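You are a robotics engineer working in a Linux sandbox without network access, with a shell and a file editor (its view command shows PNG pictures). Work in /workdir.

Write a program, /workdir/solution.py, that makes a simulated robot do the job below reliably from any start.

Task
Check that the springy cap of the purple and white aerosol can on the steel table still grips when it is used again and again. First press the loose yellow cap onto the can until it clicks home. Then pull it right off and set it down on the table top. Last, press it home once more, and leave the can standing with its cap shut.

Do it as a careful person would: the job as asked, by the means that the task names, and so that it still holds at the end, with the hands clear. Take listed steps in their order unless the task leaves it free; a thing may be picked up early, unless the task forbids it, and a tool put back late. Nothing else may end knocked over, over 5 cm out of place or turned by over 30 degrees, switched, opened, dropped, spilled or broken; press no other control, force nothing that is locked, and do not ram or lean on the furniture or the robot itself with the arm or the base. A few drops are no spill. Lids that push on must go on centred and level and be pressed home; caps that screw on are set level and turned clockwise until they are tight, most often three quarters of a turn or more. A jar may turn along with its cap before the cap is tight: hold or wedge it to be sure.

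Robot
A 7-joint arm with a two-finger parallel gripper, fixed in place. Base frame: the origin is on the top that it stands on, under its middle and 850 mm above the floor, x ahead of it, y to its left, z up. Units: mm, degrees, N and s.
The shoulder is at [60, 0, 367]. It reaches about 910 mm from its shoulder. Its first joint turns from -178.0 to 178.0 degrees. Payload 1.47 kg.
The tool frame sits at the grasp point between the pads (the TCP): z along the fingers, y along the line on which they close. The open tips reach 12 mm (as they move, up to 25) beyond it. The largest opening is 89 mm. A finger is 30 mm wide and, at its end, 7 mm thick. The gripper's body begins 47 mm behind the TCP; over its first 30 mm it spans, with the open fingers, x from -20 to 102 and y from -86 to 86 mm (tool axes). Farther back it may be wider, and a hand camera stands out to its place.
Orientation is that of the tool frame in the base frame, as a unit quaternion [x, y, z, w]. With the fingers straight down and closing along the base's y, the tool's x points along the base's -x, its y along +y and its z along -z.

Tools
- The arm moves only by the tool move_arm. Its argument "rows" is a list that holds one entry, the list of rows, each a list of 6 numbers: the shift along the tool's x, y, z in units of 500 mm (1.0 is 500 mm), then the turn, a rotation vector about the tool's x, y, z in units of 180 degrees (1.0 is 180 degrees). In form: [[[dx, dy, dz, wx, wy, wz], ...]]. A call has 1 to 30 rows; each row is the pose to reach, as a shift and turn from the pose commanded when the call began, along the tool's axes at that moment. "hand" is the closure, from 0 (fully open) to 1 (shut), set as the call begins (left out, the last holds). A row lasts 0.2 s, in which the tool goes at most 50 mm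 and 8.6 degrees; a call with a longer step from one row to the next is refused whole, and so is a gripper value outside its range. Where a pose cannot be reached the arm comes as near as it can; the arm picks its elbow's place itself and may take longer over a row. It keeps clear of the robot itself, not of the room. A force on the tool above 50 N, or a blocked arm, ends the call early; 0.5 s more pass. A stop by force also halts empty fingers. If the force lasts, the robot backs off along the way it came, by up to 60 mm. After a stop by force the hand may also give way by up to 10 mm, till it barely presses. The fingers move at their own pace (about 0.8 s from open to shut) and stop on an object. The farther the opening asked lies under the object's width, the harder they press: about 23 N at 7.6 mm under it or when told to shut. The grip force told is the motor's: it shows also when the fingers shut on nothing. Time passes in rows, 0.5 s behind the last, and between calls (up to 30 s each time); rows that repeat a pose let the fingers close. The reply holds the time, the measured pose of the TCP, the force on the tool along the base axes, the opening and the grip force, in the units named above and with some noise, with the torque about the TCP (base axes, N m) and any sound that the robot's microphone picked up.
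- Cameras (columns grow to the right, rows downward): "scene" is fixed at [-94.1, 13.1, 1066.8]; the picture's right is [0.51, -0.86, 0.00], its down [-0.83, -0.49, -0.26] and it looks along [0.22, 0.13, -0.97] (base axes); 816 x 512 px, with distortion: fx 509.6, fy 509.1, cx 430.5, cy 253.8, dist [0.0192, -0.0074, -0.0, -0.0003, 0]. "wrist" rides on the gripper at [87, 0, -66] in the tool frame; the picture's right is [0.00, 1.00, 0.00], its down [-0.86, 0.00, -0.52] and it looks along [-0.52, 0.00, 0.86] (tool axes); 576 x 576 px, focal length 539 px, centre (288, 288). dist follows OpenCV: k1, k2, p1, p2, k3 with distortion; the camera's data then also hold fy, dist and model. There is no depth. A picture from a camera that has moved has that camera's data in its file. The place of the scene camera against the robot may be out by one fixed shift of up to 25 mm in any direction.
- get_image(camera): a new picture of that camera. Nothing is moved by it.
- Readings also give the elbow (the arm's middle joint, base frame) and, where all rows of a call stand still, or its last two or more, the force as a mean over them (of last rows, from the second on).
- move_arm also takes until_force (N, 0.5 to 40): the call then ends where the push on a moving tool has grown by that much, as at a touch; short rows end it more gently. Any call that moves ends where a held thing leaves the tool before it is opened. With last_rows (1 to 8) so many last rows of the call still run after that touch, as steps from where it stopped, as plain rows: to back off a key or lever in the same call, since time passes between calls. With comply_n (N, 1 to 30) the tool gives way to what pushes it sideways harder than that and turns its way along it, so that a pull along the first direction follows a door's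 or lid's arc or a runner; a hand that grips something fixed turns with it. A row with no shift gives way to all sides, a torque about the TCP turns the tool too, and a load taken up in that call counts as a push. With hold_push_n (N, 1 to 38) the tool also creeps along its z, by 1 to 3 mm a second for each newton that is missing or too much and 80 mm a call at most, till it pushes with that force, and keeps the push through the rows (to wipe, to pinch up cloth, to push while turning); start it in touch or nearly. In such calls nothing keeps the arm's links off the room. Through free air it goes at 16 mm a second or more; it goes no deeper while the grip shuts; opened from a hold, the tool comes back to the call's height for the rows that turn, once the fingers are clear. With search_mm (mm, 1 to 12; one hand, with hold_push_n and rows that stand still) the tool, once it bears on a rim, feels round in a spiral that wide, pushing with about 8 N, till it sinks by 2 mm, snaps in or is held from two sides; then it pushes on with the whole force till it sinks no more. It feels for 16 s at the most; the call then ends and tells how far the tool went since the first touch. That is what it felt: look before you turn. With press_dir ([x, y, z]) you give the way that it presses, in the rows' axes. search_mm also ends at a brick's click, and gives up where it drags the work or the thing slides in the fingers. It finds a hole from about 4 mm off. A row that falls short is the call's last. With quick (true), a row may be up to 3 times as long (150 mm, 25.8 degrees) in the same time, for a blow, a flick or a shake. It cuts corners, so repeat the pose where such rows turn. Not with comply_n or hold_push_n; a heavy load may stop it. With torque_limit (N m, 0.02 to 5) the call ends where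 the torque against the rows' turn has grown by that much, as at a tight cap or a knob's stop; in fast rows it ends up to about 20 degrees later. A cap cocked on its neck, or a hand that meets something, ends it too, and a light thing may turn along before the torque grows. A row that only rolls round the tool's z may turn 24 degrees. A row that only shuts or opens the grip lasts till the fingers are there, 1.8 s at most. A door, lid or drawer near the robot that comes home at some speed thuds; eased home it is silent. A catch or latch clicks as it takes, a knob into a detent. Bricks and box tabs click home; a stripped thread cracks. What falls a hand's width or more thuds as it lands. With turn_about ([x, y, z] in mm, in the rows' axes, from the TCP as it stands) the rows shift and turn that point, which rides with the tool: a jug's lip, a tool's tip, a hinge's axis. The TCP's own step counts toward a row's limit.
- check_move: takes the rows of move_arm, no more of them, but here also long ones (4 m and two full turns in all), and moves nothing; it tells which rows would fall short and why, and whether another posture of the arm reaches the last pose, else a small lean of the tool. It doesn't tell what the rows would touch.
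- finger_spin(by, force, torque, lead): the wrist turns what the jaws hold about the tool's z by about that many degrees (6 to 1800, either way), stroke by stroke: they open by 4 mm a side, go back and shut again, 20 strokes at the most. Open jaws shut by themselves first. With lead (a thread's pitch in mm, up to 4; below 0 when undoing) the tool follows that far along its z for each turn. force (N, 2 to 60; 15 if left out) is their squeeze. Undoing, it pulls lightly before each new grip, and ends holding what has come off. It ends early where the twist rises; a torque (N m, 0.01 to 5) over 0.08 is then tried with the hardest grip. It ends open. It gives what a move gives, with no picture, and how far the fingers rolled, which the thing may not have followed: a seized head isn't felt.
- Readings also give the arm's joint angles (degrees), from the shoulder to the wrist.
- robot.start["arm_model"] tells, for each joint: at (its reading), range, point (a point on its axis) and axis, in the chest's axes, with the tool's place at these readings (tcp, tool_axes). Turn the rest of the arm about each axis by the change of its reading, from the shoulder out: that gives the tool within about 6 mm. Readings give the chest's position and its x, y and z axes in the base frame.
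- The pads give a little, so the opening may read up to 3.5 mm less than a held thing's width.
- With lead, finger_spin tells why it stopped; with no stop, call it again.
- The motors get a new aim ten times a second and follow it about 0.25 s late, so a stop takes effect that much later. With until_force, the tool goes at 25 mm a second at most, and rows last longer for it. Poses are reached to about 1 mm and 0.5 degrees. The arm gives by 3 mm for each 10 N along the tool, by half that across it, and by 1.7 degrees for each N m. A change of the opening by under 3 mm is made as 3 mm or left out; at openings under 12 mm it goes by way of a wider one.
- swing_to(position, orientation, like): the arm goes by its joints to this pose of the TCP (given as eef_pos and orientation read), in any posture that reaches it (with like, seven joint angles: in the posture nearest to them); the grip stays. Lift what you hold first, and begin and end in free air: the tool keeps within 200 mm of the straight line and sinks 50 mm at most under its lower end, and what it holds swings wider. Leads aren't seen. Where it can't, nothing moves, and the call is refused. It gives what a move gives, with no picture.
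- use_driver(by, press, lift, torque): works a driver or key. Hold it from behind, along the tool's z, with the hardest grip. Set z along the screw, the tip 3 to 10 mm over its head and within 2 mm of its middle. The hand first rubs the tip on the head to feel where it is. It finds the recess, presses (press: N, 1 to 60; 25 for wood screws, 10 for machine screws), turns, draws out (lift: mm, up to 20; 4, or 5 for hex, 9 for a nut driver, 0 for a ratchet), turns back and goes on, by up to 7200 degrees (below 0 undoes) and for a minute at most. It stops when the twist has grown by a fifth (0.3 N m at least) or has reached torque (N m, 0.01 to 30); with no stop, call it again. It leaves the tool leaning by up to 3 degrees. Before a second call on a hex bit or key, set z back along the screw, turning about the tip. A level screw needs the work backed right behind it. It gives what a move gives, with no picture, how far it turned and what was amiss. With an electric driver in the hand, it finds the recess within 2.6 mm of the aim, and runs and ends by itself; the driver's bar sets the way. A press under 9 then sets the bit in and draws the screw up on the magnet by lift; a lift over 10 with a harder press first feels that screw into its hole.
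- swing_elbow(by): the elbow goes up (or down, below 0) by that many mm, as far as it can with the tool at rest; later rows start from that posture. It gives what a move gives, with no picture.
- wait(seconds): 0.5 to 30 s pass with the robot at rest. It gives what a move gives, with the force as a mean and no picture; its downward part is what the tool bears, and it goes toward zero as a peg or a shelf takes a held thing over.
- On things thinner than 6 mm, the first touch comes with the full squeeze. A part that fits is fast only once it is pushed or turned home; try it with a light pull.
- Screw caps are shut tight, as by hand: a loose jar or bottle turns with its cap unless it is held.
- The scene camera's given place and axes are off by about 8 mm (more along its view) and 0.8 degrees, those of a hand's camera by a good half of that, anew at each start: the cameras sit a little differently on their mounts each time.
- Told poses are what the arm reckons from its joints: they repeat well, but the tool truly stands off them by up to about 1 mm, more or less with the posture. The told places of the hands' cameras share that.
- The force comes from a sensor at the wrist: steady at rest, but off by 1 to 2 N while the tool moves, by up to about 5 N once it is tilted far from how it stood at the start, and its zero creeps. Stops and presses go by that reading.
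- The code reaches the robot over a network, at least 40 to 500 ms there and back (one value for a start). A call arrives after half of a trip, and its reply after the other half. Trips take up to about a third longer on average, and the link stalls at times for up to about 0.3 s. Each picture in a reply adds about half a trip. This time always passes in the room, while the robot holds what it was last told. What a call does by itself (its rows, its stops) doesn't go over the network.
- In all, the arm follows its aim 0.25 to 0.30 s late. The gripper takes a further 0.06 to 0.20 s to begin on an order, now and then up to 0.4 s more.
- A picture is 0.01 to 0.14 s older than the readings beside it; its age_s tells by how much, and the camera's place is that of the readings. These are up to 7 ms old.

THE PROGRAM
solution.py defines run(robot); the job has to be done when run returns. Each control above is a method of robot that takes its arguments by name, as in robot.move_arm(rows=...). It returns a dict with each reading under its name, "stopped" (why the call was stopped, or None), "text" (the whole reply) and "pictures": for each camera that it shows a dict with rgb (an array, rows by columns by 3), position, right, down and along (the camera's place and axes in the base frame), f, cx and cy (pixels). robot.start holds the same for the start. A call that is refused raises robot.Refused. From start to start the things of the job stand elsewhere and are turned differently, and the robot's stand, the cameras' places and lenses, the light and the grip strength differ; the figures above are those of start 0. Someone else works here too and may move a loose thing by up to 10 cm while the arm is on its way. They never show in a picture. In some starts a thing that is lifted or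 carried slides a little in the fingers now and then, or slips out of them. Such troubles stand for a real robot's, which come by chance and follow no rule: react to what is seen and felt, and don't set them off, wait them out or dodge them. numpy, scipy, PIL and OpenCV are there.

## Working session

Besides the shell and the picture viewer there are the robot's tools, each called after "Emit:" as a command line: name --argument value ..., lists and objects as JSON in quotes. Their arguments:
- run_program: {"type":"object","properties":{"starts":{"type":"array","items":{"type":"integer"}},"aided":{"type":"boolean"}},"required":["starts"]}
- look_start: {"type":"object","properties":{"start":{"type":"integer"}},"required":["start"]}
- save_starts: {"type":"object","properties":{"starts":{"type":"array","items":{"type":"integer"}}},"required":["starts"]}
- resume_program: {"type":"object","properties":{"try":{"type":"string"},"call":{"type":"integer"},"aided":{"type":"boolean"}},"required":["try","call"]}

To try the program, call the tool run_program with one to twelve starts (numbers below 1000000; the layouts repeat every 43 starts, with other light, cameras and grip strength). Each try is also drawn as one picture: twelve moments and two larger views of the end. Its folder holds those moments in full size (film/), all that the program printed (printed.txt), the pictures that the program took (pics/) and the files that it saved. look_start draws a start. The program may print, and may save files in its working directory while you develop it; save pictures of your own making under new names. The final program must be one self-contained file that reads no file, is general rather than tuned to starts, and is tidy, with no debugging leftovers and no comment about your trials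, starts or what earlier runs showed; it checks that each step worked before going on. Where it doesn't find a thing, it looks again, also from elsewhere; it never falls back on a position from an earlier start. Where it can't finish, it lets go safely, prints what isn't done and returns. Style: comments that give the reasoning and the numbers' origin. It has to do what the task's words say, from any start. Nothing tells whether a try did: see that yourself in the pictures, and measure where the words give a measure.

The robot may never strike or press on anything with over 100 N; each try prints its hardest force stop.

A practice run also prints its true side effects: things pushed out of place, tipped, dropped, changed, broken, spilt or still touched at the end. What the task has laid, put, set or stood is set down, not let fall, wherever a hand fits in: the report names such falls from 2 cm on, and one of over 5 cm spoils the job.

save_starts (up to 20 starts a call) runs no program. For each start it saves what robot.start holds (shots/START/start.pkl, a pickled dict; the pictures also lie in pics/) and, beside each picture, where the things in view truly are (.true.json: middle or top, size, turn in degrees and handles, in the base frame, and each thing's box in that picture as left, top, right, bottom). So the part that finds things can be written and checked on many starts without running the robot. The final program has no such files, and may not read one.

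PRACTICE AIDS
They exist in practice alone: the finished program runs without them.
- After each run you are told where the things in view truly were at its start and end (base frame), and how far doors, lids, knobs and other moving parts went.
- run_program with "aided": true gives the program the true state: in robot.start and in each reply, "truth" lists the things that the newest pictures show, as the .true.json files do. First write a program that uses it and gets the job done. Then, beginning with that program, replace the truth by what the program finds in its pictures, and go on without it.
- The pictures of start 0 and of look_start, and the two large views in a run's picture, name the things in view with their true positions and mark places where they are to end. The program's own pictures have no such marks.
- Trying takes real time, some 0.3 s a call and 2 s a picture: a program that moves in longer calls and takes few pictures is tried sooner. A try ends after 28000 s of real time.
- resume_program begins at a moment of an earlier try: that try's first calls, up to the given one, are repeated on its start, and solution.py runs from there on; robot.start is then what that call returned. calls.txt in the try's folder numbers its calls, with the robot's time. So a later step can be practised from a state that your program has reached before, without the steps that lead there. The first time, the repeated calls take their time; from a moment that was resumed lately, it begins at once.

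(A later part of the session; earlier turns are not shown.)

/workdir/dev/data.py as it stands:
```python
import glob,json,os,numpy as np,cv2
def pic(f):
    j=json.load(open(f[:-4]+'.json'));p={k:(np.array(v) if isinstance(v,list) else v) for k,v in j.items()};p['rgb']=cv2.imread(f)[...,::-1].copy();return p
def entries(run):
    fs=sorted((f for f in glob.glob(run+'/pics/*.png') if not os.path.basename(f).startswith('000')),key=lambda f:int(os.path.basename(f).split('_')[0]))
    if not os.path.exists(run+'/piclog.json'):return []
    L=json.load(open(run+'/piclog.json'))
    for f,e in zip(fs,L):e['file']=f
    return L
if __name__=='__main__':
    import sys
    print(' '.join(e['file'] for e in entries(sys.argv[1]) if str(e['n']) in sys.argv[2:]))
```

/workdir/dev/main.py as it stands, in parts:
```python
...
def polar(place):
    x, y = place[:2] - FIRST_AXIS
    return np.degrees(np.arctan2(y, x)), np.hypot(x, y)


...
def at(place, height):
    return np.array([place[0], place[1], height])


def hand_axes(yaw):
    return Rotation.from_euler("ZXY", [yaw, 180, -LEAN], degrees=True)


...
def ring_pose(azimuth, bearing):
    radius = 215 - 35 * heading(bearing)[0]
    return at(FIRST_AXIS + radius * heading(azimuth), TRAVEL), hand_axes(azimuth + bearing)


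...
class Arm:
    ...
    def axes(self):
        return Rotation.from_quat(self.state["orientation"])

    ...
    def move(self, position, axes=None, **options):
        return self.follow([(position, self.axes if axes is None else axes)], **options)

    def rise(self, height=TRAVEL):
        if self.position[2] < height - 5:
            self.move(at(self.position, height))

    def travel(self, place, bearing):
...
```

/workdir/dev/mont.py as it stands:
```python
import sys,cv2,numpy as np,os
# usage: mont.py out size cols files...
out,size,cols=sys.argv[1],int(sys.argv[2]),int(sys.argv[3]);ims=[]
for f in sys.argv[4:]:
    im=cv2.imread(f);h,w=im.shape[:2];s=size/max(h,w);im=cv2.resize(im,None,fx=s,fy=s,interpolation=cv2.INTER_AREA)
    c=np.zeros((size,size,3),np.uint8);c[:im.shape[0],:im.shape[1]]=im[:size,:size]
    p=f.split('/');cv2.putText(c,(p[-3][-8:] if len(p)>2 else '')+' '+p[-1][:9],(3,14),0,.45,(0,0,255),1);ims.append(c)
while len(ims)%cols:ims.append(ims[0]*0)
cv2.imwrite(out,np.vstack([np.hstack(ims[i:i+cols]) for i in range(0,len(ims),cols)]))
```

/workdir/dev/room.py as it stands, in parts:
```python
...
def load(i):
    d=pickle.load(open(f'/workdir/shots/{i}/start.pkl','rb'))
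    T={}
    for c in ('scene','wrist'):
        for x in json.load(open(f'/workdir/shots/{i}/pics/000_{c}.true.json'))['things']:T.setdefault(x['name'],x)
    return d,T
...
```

View /workdir/runs/039_start27/film.png

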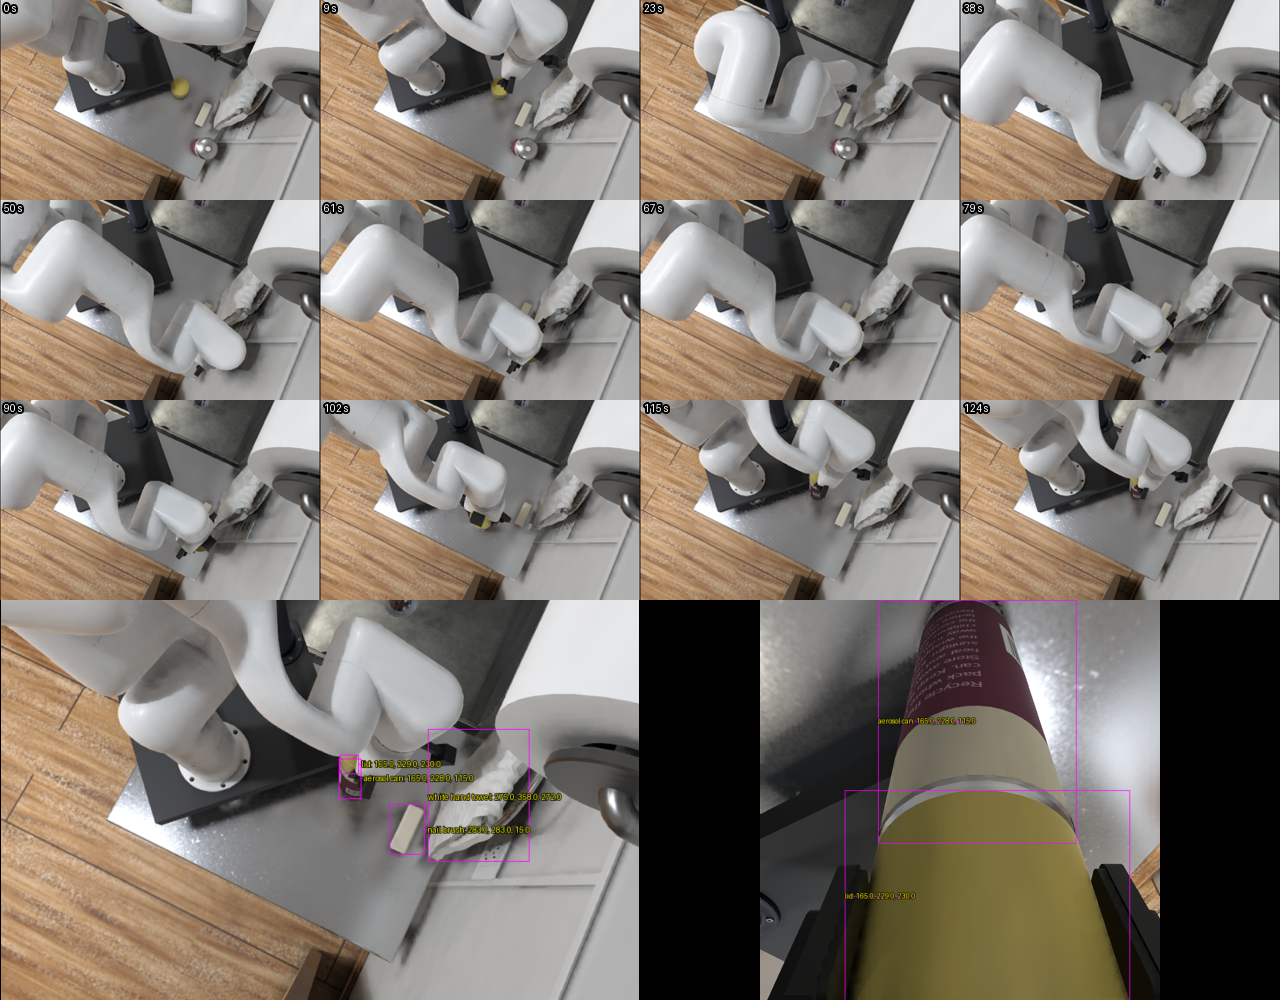

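```bash
cd /workdir; for r in runs/0{08,09,10,13,14,16,19,21,22,24,25,26}_start28; do echo "== $r"; sed -n '/^def run/,$p' $r/solution.py | cut -c1-170 | head -14; grep pop $r/printed.txt | cut -c1-160 | head -3; done 2>/dev/null | head -190
```

```text
== runs/008_start28
def run(robot):
    a=A(robot);a.log('s');p0=a.p;R0=a.R
    a.rel([0,0,4],hold=2);a.hand(0)
    for z in (228,218,208):
        a.go([287,163.5,z],R0,step=5,hold=2);a.hand(1,n=7)
        a.rel([0,0,8],n=4,hold=3,tag='lift');a.tr()
        a.rel([0,0,-8],n=4,hold=2,tag='down');a.hand(0)
    a.go([287,163.5,228],R0,step=5,hold=2);a.hand(1,n=7)
    a.rel([0,0,170],n=5,hold=2);a.tr()
    for amp in (50,100,148):
        rows=[[0,0,amp/500*k,0,0,0] for k in (1,0,1,0,1,0,0)]
        a.note(robot.move_arm(rows=[rows],quick=True));a.log('shake%d'%amp);a.tr()
    rows=[[0,0,k/500,0,0,0] for k in (-148,0,148,0,-148,0,148,0,0)]
    a.note(robot.move_arm(rows=[rows],quick=True));a.log('shake');a.tr()
shake50 p [285.7 162.6 390.4] tilt 0.3 F [0.1, -0.2, 0.0] M [0.06, 0.01, 0.0] w 66.0 26.9  ['heard: pop, thud']
== runs/009_start28
def run(robot):
    a=A(robot);a.log('s');R0=down(180)
    def press(z):
        c=a.can();a.go([*c,z+25],R0,hold=2,tag=None);a.go([*c,z+25],R0,hold=2,tag=None)
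        a.go([*c,z-8],R0,step=2,until_force=16,tag='press');a.rel([0,0,4],hold=1,tag=None)
    a.rel([0,0,4],hold=2)
    for z in (240,230,222):
        a.hand(0,tag='open');c=a.can()
        a.go([*c,z],R0,step=5,hold=2,tag=None);a.go([*c,z],R0,step=5,hold=2,tag=None);a.hand(1,n=7)
        for zs in ([20,20,20],[10,0,10,0,10,10],[20,0,20,0,20,20],[35,0,35,0,35,35],[50,50,50],[50,0,50,0,50,50],[100,100,100],[148,148,148]):
            pop=a.seq(zs,quick=True)
            if pop:
                a.tr();press(z)
            else:
seq[50, 0, 50, 0, 50, 50] p [286.2 162.1 290. ] tilt 0.1 F [0.3, -0.1, -0.2] M [0.02, 0.04, 0.0] w 65.6 27.3  ['heard: pop']
seq[100, 100, 100] p [282.6 161.1 330.3] tilt 0.2 F [-0.3, -0.9, 0.0] M [0.15, -0.03, 0.0] w 65.6 27.8  ['heard: pop']
== runs/010_start28
def run(robot):
    a=A(robot);a.log('s');R0=down(180)
    def press(z):
        c=a.can();a.go([*c,z+25],R0,hold=2,tag=None);a.go([*c,z+25],R0,hold=2,tag=None)
        a.go([*c,z-8],R0,step=2,until_force=16,tag='press');a.rel([0,0,4],hold=1,tag=None)
    z=239;c=a.p[:2]
    a.go([*c,z+8],R0,hold=2)
    a.go([*c,z-2],R0,step=.5,until_force=1.5,tag='touch')
    for i in range(5): a.rel([0,3,0],hold=2,tag='drag')
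    a.go([*c,z+30],R0,hold=2)
    for i in range(6): a.rel([0,0,0],w=(-12,0,0),n=3,hold=2,tag='hang')
    a.go([*c,z+30],R0,hold=2);a.go([*c,z+6],R0,hold=2);a.go([*c,z-2],R0,step=1,until_force=6);a.tr()
    for pre in (5,10,17):
      for amp in (30,50,100):
seq[100, 100, 100] p [287.4 164.1 335.3] tilt 0.0 F [0.5, -0.2, 0.0] M [0.04, 0.08, 0.0] w 65.2 28.2  ['heard: pop']
== runs/013_start28
def run(robot):
    a=A(robot);R0=down(180)
    a.rel([0,0,5],hold=2);a.hand(0)
    z=224;c=a.can()
    a.go([*c,z],R0,step=5,hold=2,tag=None);a.go([*c,z],R0,step=5,hold=2,tag=None);a.hand(1,n=7)
    a.go([*c,z+5],R0,step=5,hold=2)
    a.go([200,265,z+5],R0,step=15,hold=1)
    a.go([95,255,z+4],R0,step=15,hold=1);a.tr()
    a.go([95,230,z+3],R0,step=2,until_force=2,tag='touch');a.tr()
    for i in range(12):
        a.rel([0,-2,0],hold=2,tag='push')
        if a.s['force'][1]>13 or a.s['grip_width']>67 or 'pop' in a.s['text']:break
    a.tr()
    for i in range(8):
touch p [ 95.5 245.8 229.8] tilt 0.4 F [0.0, 0.6, 0.3] M [0.09, -0.01, 0.01] w 65.2 27.2 stopped in row 7: the force on the tool chang ['heard: pop']
== runs/014_start28
def run(robot):
    a=A(robot);R0=down(180)
    def press(z):
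        c=a.can();a.go([*c,z+20],R0,hold=2,tag=None);a.go([*c,z+20],R0,hold=2,tag=None)
        a.go([*c,z-8],R0,step=2,until_force=16,tag='repress');a.rel([0,0,4],hold=1,tag=None)
    a.rel([0,0,5],hold=2,tag=None);a.hand(0)
    z=224;c=a.can()
    a.go([*c,z],R0,step=5,hold=2,tag=None);a.go([*c,z],R0,step=5,hold=2,tag=None);a.hand(1,n=7)
    a.go([*c,z+5],R0,step=5,hold=2,tag=None)
    a.go([200,265,z+5],R0,step=15,hold=1,tag=None)
    for rep in range(4):
        a.go([95,255,z+4],R0,step=15,hold=1,tag='near')
        a.go([95,230,z+3],R0,step=2,until_force=2,tag='touch')
        for i in range(12):
touch p [ 95.3 243.7 229.9] tilt 0.7 F [0.2, 0.7, 0.2] M [0.09, 0.05, 0.01] w 65.2 27.7 stopped in row 8: the force on the tool chang ['heard: pop']
push p [ 95.1 238.9 235.8] tilt 0.3 F [0.0, 2.3, 0.5] M [0.21, 0.0, 0.01] w 64.4 25.5  ['heard: pop']
== runs/016_start28
def run(robot):
    a=A(robot);R0=down(180)
    Rm=np.array([[.7071,.7071],[-.7071,.7071]]);rm=lambda x,y:Rm@[x,y]+[92,304]
    a.rel([0,0,5],hold=2,tag=None);a.hand(0)
    z=228;c=a.can()
    a.go([*c,z],R0,step=5,hold=2,tag=None);a.go([*c,z],R0,step=5,hold=2,tag=None);a.hand(1,n=7)
    a.go([*c,z+15],R0,step=5,hold=2,tag=None)
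    R1=down(45)
    a.go([*rm(330,-50),z+15],R1,step=15,ang=6,hold=1)
    a.go([*rm(330,-50),55],R1,step=15,hold=1);a.tr()
    R2=R1@Rot.from_rotvec([-4,0,0],degrees=True).as_matrix()
    print(R2[:,2]@[.707,-.707,0])
    if R2[:,2]@[.707,-.707,0]<0:R2=R1@Rot.from_rotvec([4,0,0],degrees=True).as_matrix()
    a.go([*rm(330,-50),55],R2,step=15,hold=1)
touch p [276.2  49.9  56. ] tilt 4.1 F [0.2, 0.1, -0.1] M [0.0, 0.03, 0.0] w 65.2 27.8 stopped in row 13: the force on the tool chan ['heard: pop, thud']
pop p [276.2  49.9  56. ] tilt 4.1 F [0.2, 0.1, -0.1] M [0.0, 0.03, 0.0] w 65.2 27.8 stopped in row 13: the force on the tool chan ['heard: pop, thud']
== runs/019_start28
def run(robot):
    a=A(robot);R0=down(180)
    def press(z):
        c=a.can();a.go([*c,z+22],R0,hold=2,tag=None);a.go([*c,z+22],R0,hold=2,tag=None)
        a.go([*c,z-8],R0,step=2,until_force=16,tag=None)
        if 'snap' not in a.s['text']:a.log('nosnap')
        a.rel([0,0,4],hold=1,tag=None)
    a.rel([0,0,5],hold=2,tag=None);a.hand(0)
    z=228;c=a.can()
    a.go([*c,z],R0,step=5,hold=2,tag=None);a.go([*c,z],R0,step=5,hold=2,tag=None);a.hand(1,n=7)
    a.go([*c,z+5],R0,step=5,hold=2,tag=None)
    a.go([200,265,z+5],R0,step=15,hold=1,tag=None)
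    for dy,dz,n in [(7,7,10),(10,7,10),(7,7,4),(10,10,25),(13,8,10)]:
      for rep in range(4):
rub7,7,10 p [ 95.2 241.5 239.4] tilt 0.3 F [0.0, -0.3, 0.2] M [0.05, -0.01, 0.0] w 65.2 27.8  ['heard: pop']
rub7,7,4 p [ 94.9 241.2 239.3] tilt 0.3 F [0.0, -0.5, 0.1] M [0.09, 0.0, 0.0] w 65.2 26.6  ['heard: pop']
rub13,8,10 p [ 94.2 235.2 239.9] tilt 0.4 F [0.1, 0.3, 0.7] M [0.13, 0.02, -0.01] w 64.8 25.9  ['heard: pop']
== runs/021_start28
def run(robot):
    a=A(robot);a.log('s')
    for i in range(14):
        if np.hypot(*a.s['force'][:2])>22 or 'pop' in a.s['text']:break
        a.rel([-1,1,-.8],hold=2,tag='push')
    for i in range(30):
        if 'pop' in a.s['text']:return
        a.rel([0,0,.6],hold=2,tag='pull')
pull p [268.1  57.6  52.5] tilt 4.0 F [0.2, -0.2, -0.2] M [0.04, 0.02, 0.01] w 65.2 27.6  ['heard: pop, thud, thud']
== runs/022_start28
def run(robot):
    a=A(robot);R0=down(180)
    a.go([250,250,350],R0,hold=3);
    for A_ in (20,50,100,148):
      for rep in range(2):
        a.go([250,250,350],R0,hold=3,tag=None);p=a.p;t=a.s['time']
        a.note(robot.move_arm(rows=[[[0,0,-A_/500,0,0,0]]],quick=True));q=a.p;dt=a.s['time']-t
        a.note(robot.wait(seconds=.5));print(A_,round(dt,2),q-p,a.p-p)
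    # peak recorder: cap lightly held, pushed up in the fingers by the table
    cap=[92,304]
    a.go([*cap,300],R0,tag=None)
    for A_,h,k in [(20,4,[1,0,0]),(50,18,[1,0,0]),(100,36,[1,0,0]),(148,55,[1,0,0]),(50,30,[1,1,0,0]),(50,12,[1,-1,-1]),(100,20,[1,-1,-1])]:
        a.note(robot.move_arm(rows=[[[0]*6]*4],hand=0));a.pic();cap=a.truth['lid']['centre'][:2]
        a.go([*cap,68],R0,hold=2,tag=None);a.go([*cap,68],R0,hold=2,tag=None);a.note(robot.move_arm(rows=[[[0]*6]*6],hand=.31))
== runs/024_start28
def run(robot):
    a=A(robot);a.log('s')
    inw=np.array([-1,1,0])/2**.5
    def ax():
        f=np.array(a.s.get('mean force',a.s['force']));z=a.R[:,2];t=f@z
        return 'T %.1f N %.1f'%(t,np.linalg.norm(f-t*z))
    for i in range(12):
        a.rel(inw*1+a.R[:,2]*.4,hold=3,tag=None);print('push',a.p,ax(),a.s['moment'],'pop' in a.s['text'])
        if 'pop' in a.s['text']:return
        if np.hypot(*a.s['force'][:2])>14:break
    for i in range(60):
        a.rel(-a.R[:,2]*.2,hold=3,tag=None);print('pull',a.p,ax(),a.s['moment'],'pop' in a.s['text'])
        if 'pop' in a.s['text']:return
== runs/025_start28
def run(robot):
    a=A(robot);R=down(180);regrip(a,R)
    a.go([286,162,236],R,tag=None);a.go([200,265,236],R,tag=None);Y=245.5
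    lin=lambda p,q,n:[tuple(np.array(p)+(np.array(q)-np.array(p))*(i+1)/n) for i in range(n)]
    O=(0,0,0,0)
    V={'slow':lin(O,(0,-8,0,0),12),'mid':lin(O,(0,-8,0,0),2),'fast':lin(O,(0,-9,0,0),1),
       'up':lin(O,(0,-8,0,0),3)+lin((0,-8,0,0),(0,-8,12,0),8),
       'down':lin(O,(0,-8,8,0),3)+lin((0,-8,8,0),(0,-8,0,0),8),
       'tang':lin(O,(0,-8,0,0),3)+lin((0,-8,0,0),(-20,-8,0,0),8),
       'roll':lin(O,(0,-8,0,0),3)+lin((0,-8,0,0),(0,-8,0,20),8)}
    res={k:[] for k in V}
    for rep in range(6):
        for k,v in V.items():
            a.go([95,Y+6,230],R,hold=2,tag=None)
== runs/026_start28
def run(robot):
    a=A(robot);R=down(180);regrip(a,R)
    a.go([286,162,236],R,tag=None);a.go([200,265,236],R,tag=None);Y=245.5
    lin=lambda p,q,n:[tuple(np.array(p)+(np.array(q)-np.array(p))*(i+1)/n) for i in range(n)]
    O=(0,0,0,0)
    V={'slow':lin(O,(0,-8,0,0),12),'mid':lin(O,(0,-8,0,0),2),'fast':lin(O,(0,-9,0,0),1),
       'up':lin(O,(0,-8,0,0),3)+lin((0,-8,0,0),(0,-8,12,0),8),
       'down':lin(O,(0,-8,8,0),3)+lin((0,-8,8,0),(0,-8,0,0),8),
       'tang':lin(O,(0,-8,0,0),3)+lin((0,-8,0,0),(-20,-8,0,0),8),
       'roll':lin(O,(0,-8,0,0),3)+lin((0,-8,0,0),(0,-8,0,20),8)}
    res={k:[] for k in V}
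    for rep in range(6):
        for k,v in V.items():
            a.go([95,Y+6,230],R,hold=2,tag=None)
```

```bash
cd /workdir; sed -n 84,88p runs/039_start3/calls.txt | cut -c1-300; ls runs/039_start3/film; sed -n 38,52p runs/039_start10/printed.txt | cut -c1-200;  sed -n 120,136p runs/039_start10/printed.txt | cut -c1-200
```

```text
84 153.7 s move_arm
85 162.5 s move_arm
86 165.0 s move_arm
87 165.2 s get_image
88 167.6 s move_arm
00_0s.png
01_27s.png
02_55s.png
03_78s.png
04_101s.png
05_131s.png
06_165s.png
07_208s.png
08_246s.png
09_300s.png
10_368s.png
11_434s.png
35 t76 pull_cap/rub [  96.1 -167.3  247.8] F [-0.5  0.1 -5. ] w 64.4   
36 t77 pull_cap/rub [  96.6 -171.4  238.2] F [-0.4  0.  -4.9] w 64.4   
37 t81 pull_cap/rub [  96.5 -165.2  248. ] F [-0.5  0.2 -5.3] w 64.4   
38 t82 pull_cap/rub [  96.1 -168.7  237.6] F [-0.7  0.  -5. ] w 64.4   
39 t86 pull_cap/rub [  96.7 -162.8  247.7] F [-0.6 -0.1 -5.3] w 64.4   
40 t88 pull_cap/rub [  96.6 -167.2  237.9] F [-0.7  0.  -5.1] w 64.4   
41 t91 pull_cap/rub [  96.1 -160.5  247.7] F [-0.4  0.3 -5.2] w 64.4   
42 t92 pull_cap/rub [  96.1 -165.   237.7] F [-0.5 -0.1 -4.9] w 64.4   
43 t94 pull_cap/rub [  96.5 -160.2  237.5] F [-0.5  0.1 -5.1] w 64.4  stopped in row 4: the arm was blocked (arm near th 
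44 t96 pull_cap/rub [  96.3 -166.4  234.2] F [-0.3  2.8 10.4] w 64.4   
45 t97 pull_cap/rub [  96.5 -166.4  234.3] F [-0.6  0.4 -3.3] w 64.4  stopped in row 2: the arm was blocked (arm near th 
46 t98 pull_cap/rub [  97.6 -174.2  234.5] F [-0.4  3.3 19.5] w 64.4   
47 t102 pull_cap/rub [  96.9 -164.6  233.8] F [-0.6  0.  -5.2] w 64.4   
48 t103 pull_cap/rub [  98.1 -172.1  233.5] F [-1.9  3.3 16.9] w 64.4   
49 t107 pull_cap/rub [  96.8 -162.4  233.7] F [-0.6  0.1 -5. ] w 64.4   
115 t253 pull_cap/rub/stand_can [  96.3 -172.5  232.7] F [-0.2  0.2 -3.6] w 64.4  stopped in row 8: the force on the tool changed by 
116 t255 pull_cap/rub [  96.1 -173.1  236.8] F [-0.4  0.2 -5.5] w 64.4   
117 t258 pull_cap/rub [  96.3 -168.5  246.5] F [-0.4  0.1 -5.7] w 64.4   
118 t260 pull_cap/rub [  95.8 -172.6  237.1] F [-0.3  0.1 -5.8] w 64.4   
119 t263 pull_cap/rub [  95.4 -166.7  246.1] F [-0.4  0.1 -5.6] w 64.4   
120 t265 pull_cap/rub [  95.9 -171.4  237.1] F [-0.3  0.1 -5.4] w 64.4   
121 t268 pull_cap/rub [  96.  -164.7  247.1] F [-0.3  0.1 -5.6] w 64.4   
122 t270 pull_cap/rub [  96.1 -168.9  236.8] F [-0.3  0.  -5.4] w 64.4   
123 t274 pull_cap/rub [  95.9 -162.9  246.9] F [-0.2  0.1 -5.5] w 64.4   
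124 t275 pull_cap/rub [  95.9 -166.8  236.8] F [-0.3  0.2 -5.4] w 64.4   
125 t278 pull_cap/rub [  96.2 -160.6  246.4] F [-0.3  0.1 -5.6] w 64.4   
126 t280 pull_cap/rub [  96.  -164.4  236.3] F [-0.3  0.3 -5.8] w 64.4   
127 t284 pull_cap/rub [  96.1 -158.1  246.9] F [-0.3 -0.6 -6. ] w 64.4   
128 t285 pull_cap/rub [  96.1 -162.7  237.1] F [-0.2 -0.5 -5.3] w 64.4   
129 t289 pull_cap/rub [  95.6 -157.9  246.7] F [-0.2 -0.8 -5.8] w 64.4   
130 t290 pull_cap/rub [  96.2 -161.8  237. ] F [-0.3 -0.2 -5.5] w 64.4   
131 t294 pull_cap/rub [  95.9 -157.7  247.8] F [-0.2 -0.2 -0.7] w 64.4   ['heard: pop']
```

```bash
cd /workdir; for r in runs/0{05,06,07,11,12}_start28; do echo "== $r"; sed -n '/^def run/,$p' $r/solution.py | cut -c1-150 | tail -12; done 2>/dev/null | head -80; grep -l finger_spin runs/*/solution.py; tail -22 runs/006_start28/printed.txt | cut -c1-130
```

```text
== runs/005_start28
    a.pic()
    a.go([*cap,330],down(yaw));a.pic()
    a.go([*can,330],down(yaw));a.pic();a.pic('scene')
    a.go([*can,270],down(yaw));a.pic()
    a.go([*can,200],down(yaw),step=5,until_force=3);a.pic()
    for i in range(14):
        a.rel([0,0,-1.5],hold=2,tag='press')
        if a.s['force'][2]>35:break
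    a.pic();print(a.truth)
    for i in range(24):
        a.rel([0,0,1.5],hold=2,tag='pull')
    a.pic();a.pic('scene');print(a.truth)
== runs/006_start28
def run(robot):
    a=A(robot);a.log('s')
    for i in range(12):
        a.rel([0,0,0],w=(1.5,0,0),hold=2,tag='tilt',turn_about=[0,33,40])
        if i%3==2:a.tr()
    for i in range(6):
        a.rel([0,0,3],hold=2,tag='pull')
    a.tr()
== runs/007_start28
def run(robot):
    a=A(robot);a.log('s');p0=a.p;R0=a.R
    for i in range(4):
        a.rel([0,0,0],w=(0,0,4),hold=2,tag='twist')
    a.tr()
    a.rel([0,0,0],w=(0,0,-16),n=3,hold=2,tag='back')
    for i in range(8):
        a.rel([0,0,-1.2],w=(1.2,0,0),hold=2,tag='tilt',turn_about=[0,33,40])
        if i%2:a.tr()
    a.go(p0+[0,0,3],R0,step=3,ang=2);a.tr()
    a.go(p0+[0,0,3],R0,step=3,ang=2);a.tr()
    a.rel([0,0,140],hold=3,quick=True,tag='quick');a.tr()
== runs/011_start28
        a.rel([0,0,4],hold=1,tag=None)
    z=239;c=a.p[:2]
    for h,zs in [(12,[-20,60,60]),(12,[-20,80,80]),(18,[-35,45,45]),(18,[-35,65,65]),(28,[-50,10,10]),(28,[-50,30,30]),(28,[-50,50,50]),(40,[-70,0,0])
      out=[]
      for rep in range(4):
        c=a.can();a.go([*c,z+h],R0,step=5,hold=2,tag=None);c=a.can();t=a.s['time']
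        v=a.R.T@np.array([0,0,1.]);a.note(robot.move_arm(rows=[[[*(v*k/500),0,0,0] for k in zs]],quick=True));dt=a.s['time']-t
        if 'pop' in a.s['text']:
            snd=a.s['text'].split('heard:')[1].split('\n')[0]
            out.append((round(dt,1),snd,(a.can()-c).tolist(),a.truth['aerosol can']['tilt']));press(z)
        else: out.append((round(dt,1),'-'))
      print(h,zs,out)
== runs/012_start28
    a.go([*c,z+6],R0,step=5,hold=2)
    a.go([200,265,z+6],R0,step=15,hold=1)
    a.go([95,265,z+6],R0,step=15,hold=1);a.tr();a.pic('scene')
    a.go([95,230,z+6],R0,step=2,until_force=2,tag='touch');a.tr()
    for i in range(8):
        a.rel([0,-1.5,0],hold=2,tag='push')
        if a.s['force'][1]>6:break
    a.tr()
    for i in range(14):
        a.rel([0,0,.7],hold=2,tag='pull')
        if 'pop' in a.s['text']:break
    a.tr()
runs/020_start28/solution.py
tilt p [287.2 167.  239.1] tilt 1.5 F [-0.6, 0.7, 8.2] M [0.66, 0.04, 0.04] w 65.6 28.0  
tilt p [287.4 168.3 239. ] tilt 2.3 F [-0.3, 2.7, 5.9] M [1.06, 0.01, 0.03] w 65.6 28.0  
    [('aerosol can', [287.0, 165.0, 116.0], -105.0, 1), ('lid', [288.0, 168.0, 231.0], -46.0, 2)]
tilt p [287.4 169.6 239.3] tilt 3.8 F [0.0, 3.3, 4.4] M [1.01, -0.01, 0.01] w 65.6 28.0  
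tilt p [287.3 171.7 239.5] tilt 4.9 F [0.2, 4.7, 2.8] M [1.4, -0.07, 0.02] w 65.6 27.9  
tilt p [286.3 172.2 239.7] tilt 7.1 F [0.6, 3.1, 2.1] M [1.03, -0.1, -0.02] w 66.0 28.0  
    [('aerosol can', [286.0, 160.0, 118.0], -106.0, 6), ('lid', [287.0, 171.0, 232.0], -46.0, 6)]
tilt p [286.3 172.4 239.8] tilt 9.3 F [0.5, 2.0, 2.8] M [0.56, 0.03, -0.03] w 66.0 27.6  
tilt p [285.3 172.1 239.9] tilt 11.0 F [0.1, 1.5, 2.3] M [0.45, 0.03, -0.01] w 66.0 27.5  
tilt p [285.3 173.3 239.1] tilt 13.3 F [0.0, 0.4, 0.3] M [0.2, 0.08, 0.0] w 66.0 27.8  
    [('aerosol can', [283.0, 148.0, 119.0], -106.0, 12), ('lid', [286.0, 172.0, 232.0], -46.0, 12)]
tilt p [285.5 174.  238.6] tilt 15.3 F [-0.2, 0.2, -4.7] M [0.14, 0.01, 0.01] w 65.6 27.5  
tilt p [285.5 175.5 238.8] tilt 16.7 F [0.2, -0.1, -5.2] M [0.18, 0.01, -0.01] w 65.6 28.0  
tilt p [285.9 176.  239. ] tilt 18.1 F [0.2, 0.0, -4.8] M [0.2, 0.0, 0.01] w 65.6 27.4  
    [('aerosol can', [284.0, 140.0, 121.0], -107.0, 17), ('lid', [286.0, 174.0, 231.0], -45.0, 17)]
pull p [286.1 176.5 242.6] tilt 18.1 F [0.3, 0.0, -4.9] M [0.2, 0.02, -0.01] w 65.6 28.3  
pull p [285.9 176.3 244.9] tilt 18.1 F [0.2, -0.1, -5.1] M [0.2, 0.01, 0.0] w 65.6 28.3  
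pull p [285.4 177.3 248.4] tilt 18.1 F [0.2, -0.1, -5.1] M [0.2, 0.0, -0.01] w 65.6 27.6  
pull p [286.  177.  252.6] tilt 18.1 F [0.2, 0.0, -5.1] M [0.19, 0.02, -0.01] w 65.6 27.7  
pull p [286.2 177.4 255.9] tilt 18.1 F [0.1, -0.1, -4.8] M [0.21, 0.0, 0.0] w 65.6 28.2  
pull p [285.8 176.8 258.6] tilt 18.1 F [0.1, 0.0, -5.0] M [0.19, 0.0, 0.0] w 65.6 27.9  
    [('aerosol can', [285.0, 140.0, 141.0], -107.0, 17), ('lid', [286.0, 174.0, 251.0], -46.0, 17)]
```

```bash
cd /workdir; python dev/mont.py dev/m.jpg 600 2 runs/039_start3/film/06_165s.png $(python dev/data.py runs/039_start3 83 90 95 102 110)
```

```text
(no output)
```

View /workdir/dev/m.jpg

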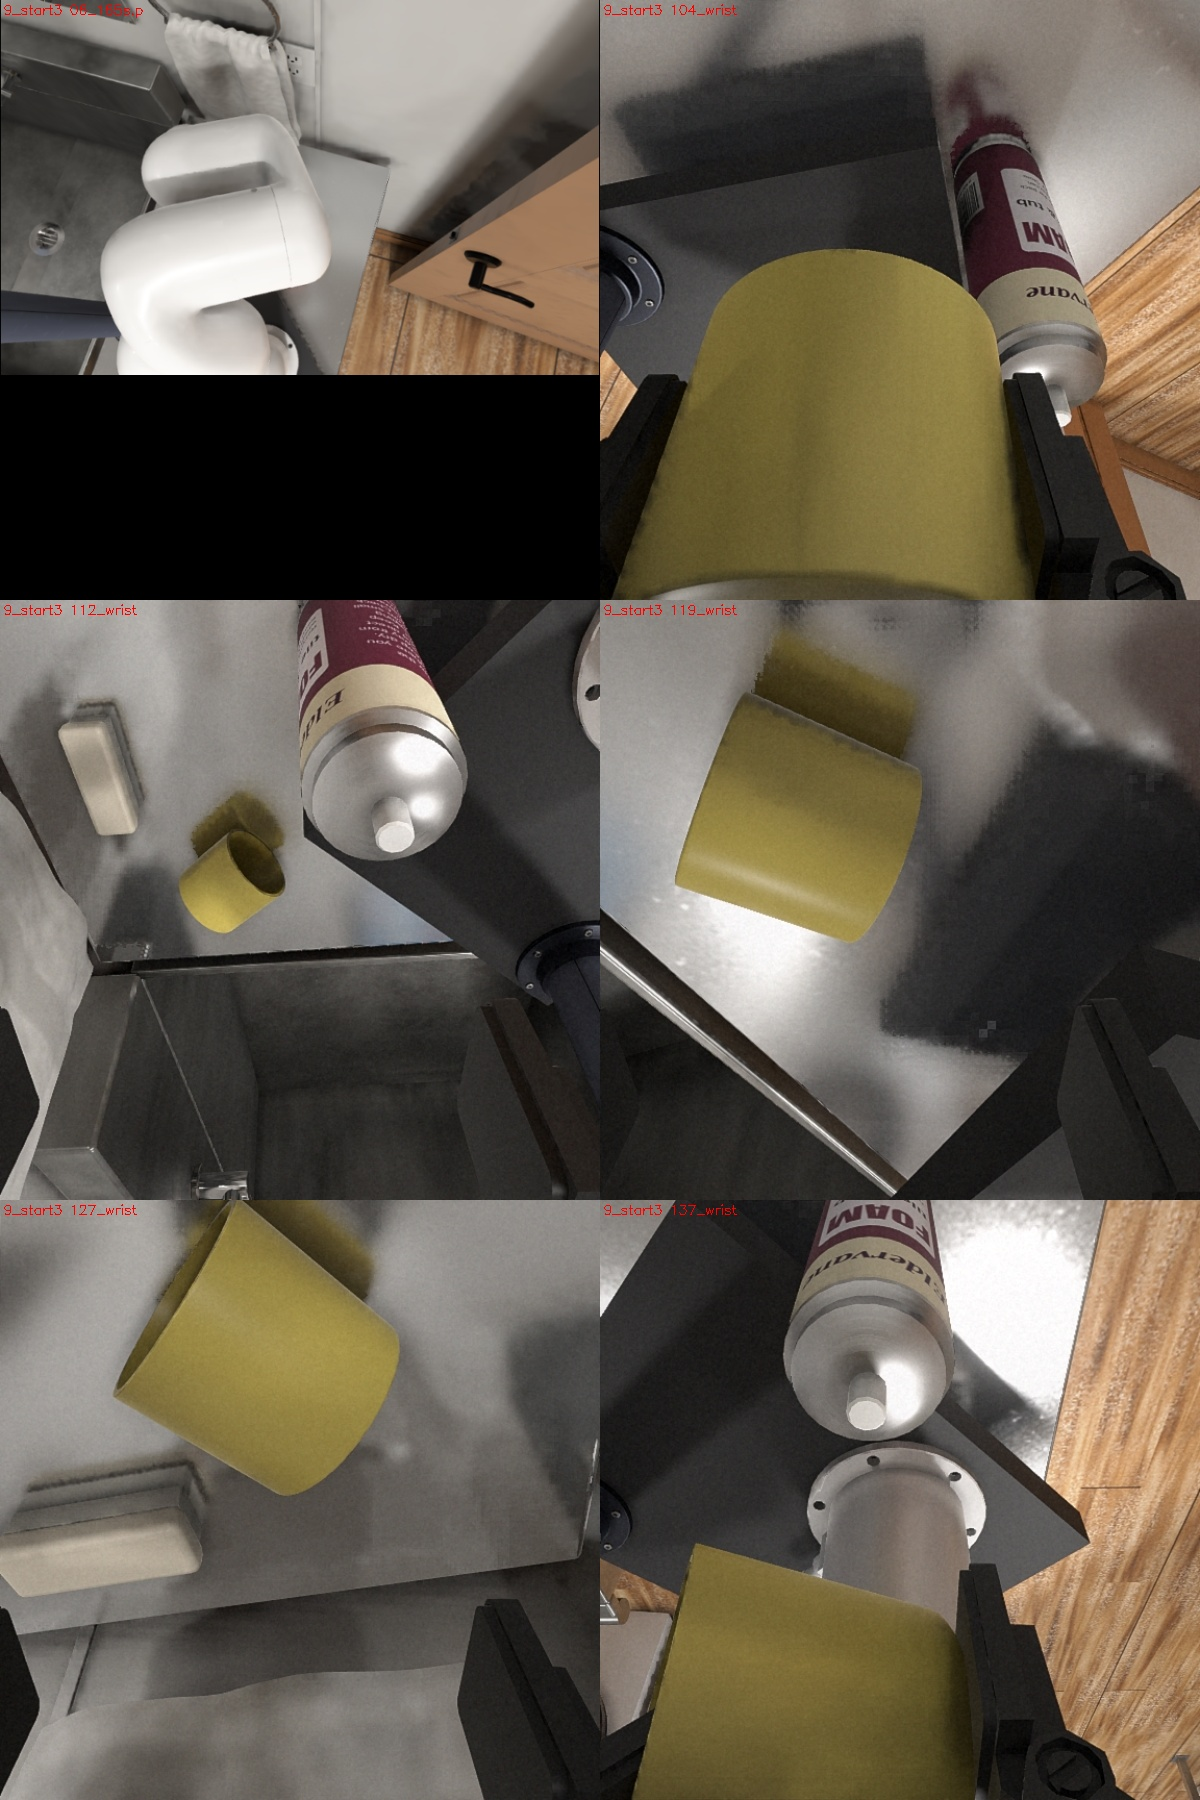

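```bash
cd /workdir; sed -n '/^def run/,$p' runs/020_start28/solution.py | cut -c1-170; cut -c1-170 runs/020_start28/printed.txt
```

```text
def run(robot):
    a=A(robot);R0=down(180)
    def press(z):
        a.hand(1,tag='shut')
        c=a.can();a.go([*c,z+22],R0,hold=2,tag=None);a.go([*c,z+22],R0,hold=2,tag=None)
        a.go([*c,z-8],R0,step=2,until_force=16,tag=None)
        if 'snap' not in a.s['text']:a.log('nosnap')
        a.rel([0,0,4],hold=1,tag=None)
    a.rel([0,0,5],hold=2,tag=None)
    for z,h in [(235,.255),(235,.265),(235,.275),(235,.29),(235,.31),(255,.275),(255,1),(268,1)]:
        a.note(robot.move_arm(rows=[[[0]*6]*4],hand=0));c=a.can()
        a.go([*c,z],R0,step=5,hold=2,tag=None);a.go([*c,z],R0,step=5,hold=2,tag=None);a.hand(h,n=7,tag='grip %s %s'%(z,h))
        a.rel([0,0,8],n=5,hold=3,tag='   lift')
        if 'pop' in a.s['text']:press(z)
        else:a.rel([0,0,-8],n=5,hold=1,tag=None)
    for f in (6,12,60):
        z=235;a.note(robot.move_arm(rows=[[[0]*6]*4],hand=0));c=a.can()
        a.go([*c,z],R0,step=5,hold=2,tag=None);a.go([*c,z],R0,step=5,hold=2,tag=None)
        a.note(robot.finger_spin(by=-60,force=f,lead=-4));a.log('spin%d'%f);a.tr()
        if 'pop' in a.s['text']:press(z)
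grip 235 0.255 p [285.7 161.6 234.8] tilt 0.4 F [0.3, 0.3, -0.2] M [0.03, 0.04, 0.01] w 66.4 0.3  
   lift p [286.1 162.  242.8] tilt 0.4 F [-0.2, -0.1, 0.1] M [0.03, -0.03, 0.0] w 66.4 0.0  
grip 235 0.265 p [286.4 161.9 235.6] tilt 0.1 F [0.1, 0.8, 0.1] M [0.0, 0.0, 0.0] w 65.6 0.1  
   lift p [286.2 161.9 243.2] tilt 0.1 F [-0.3, 0.2, 0.1] M [0.08, -0.03, 0.0] w 65.6 0.6  
grip 235 0.275 p [286.1 162.1 235.7] tilt 0.5 F [0.0, -0.3, 0.2] M [0.04, 0.0, 0.0] w 65.6 2.4  
   lift p [285.8 162.1 242.9] tilt 0.5 F [0.6, -0.1, -2.3] M [0.02, 0.03, 0.01] w 65.2 1.8  
grip 235 0.29 p [288.7 162.6 234.9] tilt 0.1 F [0.3, -0.3, -0.1] M [0.06, 0.02, 0.03] w 65.2 5.5  
   lift p [288.2 162.7 242.9] tilt 0.1 F [0.2, -0.5, -5.1] M [0.08, 0.04, 0.0] w 65.2 5.0  
grip 235 0.31 p [287.5 163.2 234.5] tilt 0.3 F [-0.1, -0.9, 0.3] M [0.06, -0.01, 0.01] w 64.8 13.7  
   lift p [287.7 162.9 242.9] tilt 0.3 F [0.0, -0.4, -5.0] M [0.07, 0.0, 0.01] w 64.8 13.7  
grip 255 0.275 p [289.7 162.6 254.8] tilt 0.2 F [-0.1, -0.9, 0.1] M [0.05, -0.02, 0.0] w 65.2 0.9  
   lift p [289.4 162.6 263. ] tilt 0.1 F [-0.2, 0.1, -0.8] M [0.07, 0.01, 0.0] w 65.2 0.5  
grip 255 1 p [289.4 162.8 255.8] tilt 0.2 F [0.0, -0.2, 0.2] M [0.03, 0.0, 0.01] w 65.2 26.8  
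   lift p [288.9 162.9 263.4] tilt 0.1 F [0.0, -0.4, -4.8] M [0.07, 0.0, 0.0] w 65.2 27.8  
grip 268 1 p [288.7 164.1 268.5] tilt 0.3 F [-0.3, -1.0, 0.2] M [0.08, -0.04, 0.02] w 65.2 27.5  
   lift p [288.6 164.2 276.2] tilt 0.3 F [0.1, -0.5, -5.1] M [0.09, 0.02, 0.0] w 65.2 27.5  
spin6 p [289.3 164.  237. ] tilt 0.1 F [-0.1, -0.3, 0.0] M [0.06, -0.01, 0.0] w 80.0 0.1  ['fingers rolled: -60.0', 'strokes: 1']
    [('aerosol can', [289.0, 163.0, 115.0], -48.0, 0), ('lid', [289.0, 163.0, 230.0], 12.0, 0)]
spin12 p [289.6 162.1 235.7] tilt 0.0 F [-0.1, -0.7, -0.2] M [0.11, 0.0, 0.0] w 80.8 0.1  ['fingers rolled: -60.0', 'strokes: 1']
    [('aerosol can', [289.0, 162.0, 115.0], 12.0, 0), ('lid', [289.0, 162.0, 230.0], 72.0, 0)]
spin60 p [288.1 162.2 236.6] tilt 0.2 F [0.0, -0.5, 0.0] M [0.07, 0.0, 0.01] w 80.4 0.0  ['fingers rolled: -60.0', 'strokes: 1']
    [('aerosol can', [289.0, 162.0, 115.0], 73.0, 0), ('lid', [289.0, 162.0, 230.0], 132.0, 0)]
```

```bash
cd /workdir; sed -n 1,9p runs/039_start35/printed.txt | cut -c1-260; cat > dev/e4.py <<'EOF'

np.set_printoptions(precision=1, suppress=True, linewidth=200)
def run(robot):
    arm = Arm(robot); p = arm.position
    def chk(poses):
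        back = arm.axes.inv()
        rows = [[*back.apply(place - arm.position) / 500, *(back * axes).as_rotvec() / np.pi] for place, axes in poses]
        return robot.check_move(rows=[np.array(rows).tolist()])
    o = chk([(at(p, 140), arm.axes), (at(p, 33), arm.axes)])
    print({k: v for k, v in o.items() if k != 'pictures'})
    az = polar(p)[0]
    for b in (180, 160, 140, 120, 100, 80, 60, 0):
        poses = [(at(p, 340), hand_axes(az + x)) for x in np.linspace(arm.bearing, b, 5)] + [(at(p, z), hand_axes(az + b)) for z in (270, 200, 140, 80, 33)]
        o = chk(poses); print(b, o['text'][:400])
    arm.move(at(p, 140)); print(arm.state['text'])
EOF
cat dev/main.py dev/e4.py > solution.py
```

```text
1 find/look PIC scene [('aer', [78.0, -189.0, 115.0], 0), ('lid', [304.0, -92.0, 30.0], 0)]
2 t5 find/travel [  70.7 -215.   339.9] F [0.2 0.2 0.2] w 88.7 [-106  -54    5  156   15   82   71]  
3 find/look PIC wrist [('aer', [78.0, -189.0, 115.0], 0), ('lid', [304.0, -92.0, 30.0], 0)]
4 t7 press_cap/pick_cap/grip [  70.9 -215.   340. ] F [0.1 0.  0.2] w 88.7   
5 t12 press_cap/pick_cap/go_over/travel [298.3 -88.5 339.7] F [0.  0.1 0.3] w 88.7 [-88 -72  37 153  47  96  79]  
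6 t13 press_cap/pick_cap [297.7 -88.9 270.3] F [-0.1  0.1  0.1] w 88.7   
7 t16 press_cap/pick_cap [297.7 -87.6 214.5] F [-0.1  0.1  0.2] w 88.7   ["out of reach, approached as far as the arm can: row 2 (row 2: the arm would meet the robot's body; short by 10"]
8 press_cap/pick_cap/find/look PIC scene [('aer', [78.0, -189.0, 115.0], 0), ('lid', [304.0, -92.0, 30.0], 0)]
9 t18 press_cap/pick_cap/find/travel/rise [297.3 -87.8 340.9] F [0.  0.  0.1] w 88.7 [-87 -72  36 153  46  95  80]  
```

Emit:
resume_program --try "039_start35" --call 5 --aided true

```text
start 35: the program ran to its end; ended at 14 s after 10 calls; force stops 0; side effects: none; picture: runs/040_start35/film.png
truly, at the start (base frame, mm): aerosol can middle [78.0, -189.0, 115.0], turned -157.0 degrees; white hand towel middle [428.0, -205.0, 272.0], its own corners [[492.0, -140.0, 73.0], [367.0, -277.0, 75.0], [366.0, -281.0, 106.0], [500.0, -147.0, 107.0]], 5% lying open; nail brush middle [354.0, -212.0, 15.0], turned -135.0 degrees; lid middle [304.0, -92.0, 30.0], turned -135.0 degrees
truly, at the end (base frame, mm): aerosol can middle [78.0, -189.0, 115.0], turned -157.0 degrees; steel side table top [189.0, -52.0, 0.0], turned -135.0 degrees; lid middle [304.0, -92.0, 30.0], turned -135.0 degrees; white hand towel middle [428.0, -205.0, 272.0], its own corners [[492.0, -140.0, 73.0], [367.0, -277.0, 75.0], [366.0, -281.0, 106.0], [500.0, -147.0, 107.0]], 5% lying open; nail brush middle [354.0, -212.0, 15.0], turned -135.0 degrees
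truly, parts that move: lever of the door to the golf den turns from 0 (shut) to 40 (open) degrees: -0 at the start, -0 to -0 on the way, -0 at the end
.0], 'yaw': -157.0, 'tilt': 0, 'foot_top_z': [0.0, 230.0]}, {'name': 'white hand towel', 'centre': [428.0, -205.0, 272.0], 'corners': [[502.0, -144.0, 157.0], [495.0, -137.0, 260.0], [363.0, -271.0, 143.0], [366.0, -281.0, 106.0]], 'top_z': 453.0, 'own_corners': [[492.0, -140.0, 73.0], [367.0, -277.0, 75.0], [366.0, -281.0, 106.0], [500.0, -147.0, 107.0]], 'lies_open': 0.05}, {'name': 'lid', 'centre': [304.0, -92.0, 30.0], 'size': [66.0, 66.0, 60.0], 'yaw': -135.0, 'tilt': 0, 'foot_top_z': [0.0, 60.0]}, {'name': 'nail brush', 'centre': [354.0, -212.0, 15.0], 'size': [90.0, 32.0, 30.0], 'yaw': -135.0, 'tilt': 0, 'foot_top_z': [0.0, 30.0]}]}
180 would fall short: row 4, 5, 6, 7, 8, 9, 10 (row 4: joint 2, 7 at its end (1 is at the shoulder); short by 1.0 mm and 13.0 degrees; another posture of the arm reaches the last pose)
160 would fall short: row 4, 5, 6, 7, 8, 9, 10 (row 4: joint 2, 7 at its end (1 is at the shoulder); short by 3.0 mm and 27.0 degrees; another posture of the arm reaches the last pose)
140 would fall short: row 4, 5, 7, 8, 9, 10 (row 4: joint 2, 7 at its end (1 is at the shoulder); short by 2.0 mm and 42.0 degrees; another posture of the arm reaches the last pose)
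120 would fall short: row 4, 5, 6, 7, 8, 9, 10 (row 4: joint 2, 7 at its end (1 is at the shoulder); short by 1.0 mm and 58.0 degrees; another posture of the arm reaches the last pose)
100 would fall short: row 5, 6, 7, 8, 9, 10 (row 5: joint 2, 7 at its end (1 is at the shoulder); short by 1.0 mm and 15.0 degrees; another posture of the arm reaches the last pose)
80 would fall short: row 5, 6, 7, 8, 9, 10 (row 5: joint 2, 7 at its end (1 is at the shoulder); short by 2.0 mm and 35.0 degrees; another posture of the arm reaches the last pose)
60 would fall short: row 5, 6, 7, 8, 9, 10 (row 5: joint 2, 7 at its end (1 is at the shoulder); short by 1.0 mm and 56.0 degrees; another posture of the arm reaches the last pose)
0 every row is in reach
time: 14.4
eef_pos: [298.5, -88.5, 216.4]
orientation: [-0.255, 0.961, 0.025, 0.101]
force: [0.1, 0.1, 0.4]
moment: [-0.03, 0.03, 0.01]
grip_width: 88.7
grasp_force: 0.0
joint angles: [-83.8, -71.6, 57.3, 167.8, 66.5, 81.2, 74.9]
elbow: [75.0, 271.9, 486.3]
out of reach, approached as far as the arm can: row 4 (row 4: the arm would meet the robot's body; short by 36.0 mm and 0.0 degrees)
joints allow a turn about the tool's z of: [0.0, -120.0]
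chest position: [0.3, -0.1, 366.9]
chest axes: [[1.0, 0.0, 0.0], [0.0, 1.0, 0.0], [0.0, 0.0, 1.0]]
```

```bash
cd /workdir; python -c "
import pickle;M=pickle.load(open('shots/0/start.pkl','rb'))['arm_model'];print(M['range'])"; cat > dev/e4.py <<'EOF'

np.set_printoptions(precision=1, suppress=True, linewidth=200)
def run(robot):
    arm = Arm(robot); p = arm.position
    def chk(poses):
        back = arm.axes.inv()
        rows = [[*back.apply(place - arm.position) / 500, *(back * axes).as_rotvec() / np.pi] for place, axes in poses]
        return robot.check_move(rows=[np.array(rows).tolist()])['text']
    def show(tag):
        s = arm.state; print(tag, s['time'], arm.position, round(arm.bearing), np.round(s['joint angles']), s['elbow'], s['stopped'], [l for l in s['text'].split('\n') if 'reach' in l or 'elbow' in l and ':' not in l[:7]])
    show('s')
    print(chk([(at(p, 140), arm.axes), (at(p, 33), arm.axes)]))
    arm.state = robot.swing_elbow(by=200); show('elbow')
    print(chk([(at(p, 140), arm.axes), (at(p, 33), arm.axes)]))
    arm.move(at(p, 140)); show('down')
    arm.move(at(p, 100)); show('down')
    arm.rise(); show('up')
    arm.travel(ring_pose(-60, 0)[0], 0); show('ring')
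    arm.state = robot.swing_elbow(by=200); show('elbow')
    arm.travel(ring_pose(60, 90)[0], 90); show('ring')
    arm.state = robot.swing_elbow(by=200); show('elbow')
    arm.travel(ring_pose(60, 180)[0], 180); show('ring')
    arm.state = robot.swing_elbow(by=200); show('elbow')
    arm.travel(ring_pose(0, -180)[0], -180); show('ring')
    arm.state = robot.swing_elbow(by=200); show('elbow')
EOF
cat dev/main.py dev/e4.py > solution.py
```

```text
[[-175.0, 175.0], [-116.0, 118.0], [-175.0, 175.0], [-3.0, 181.0], [-175.0, 175.0], [-95.0, 178.0], [-175.0, 175.0]]
```

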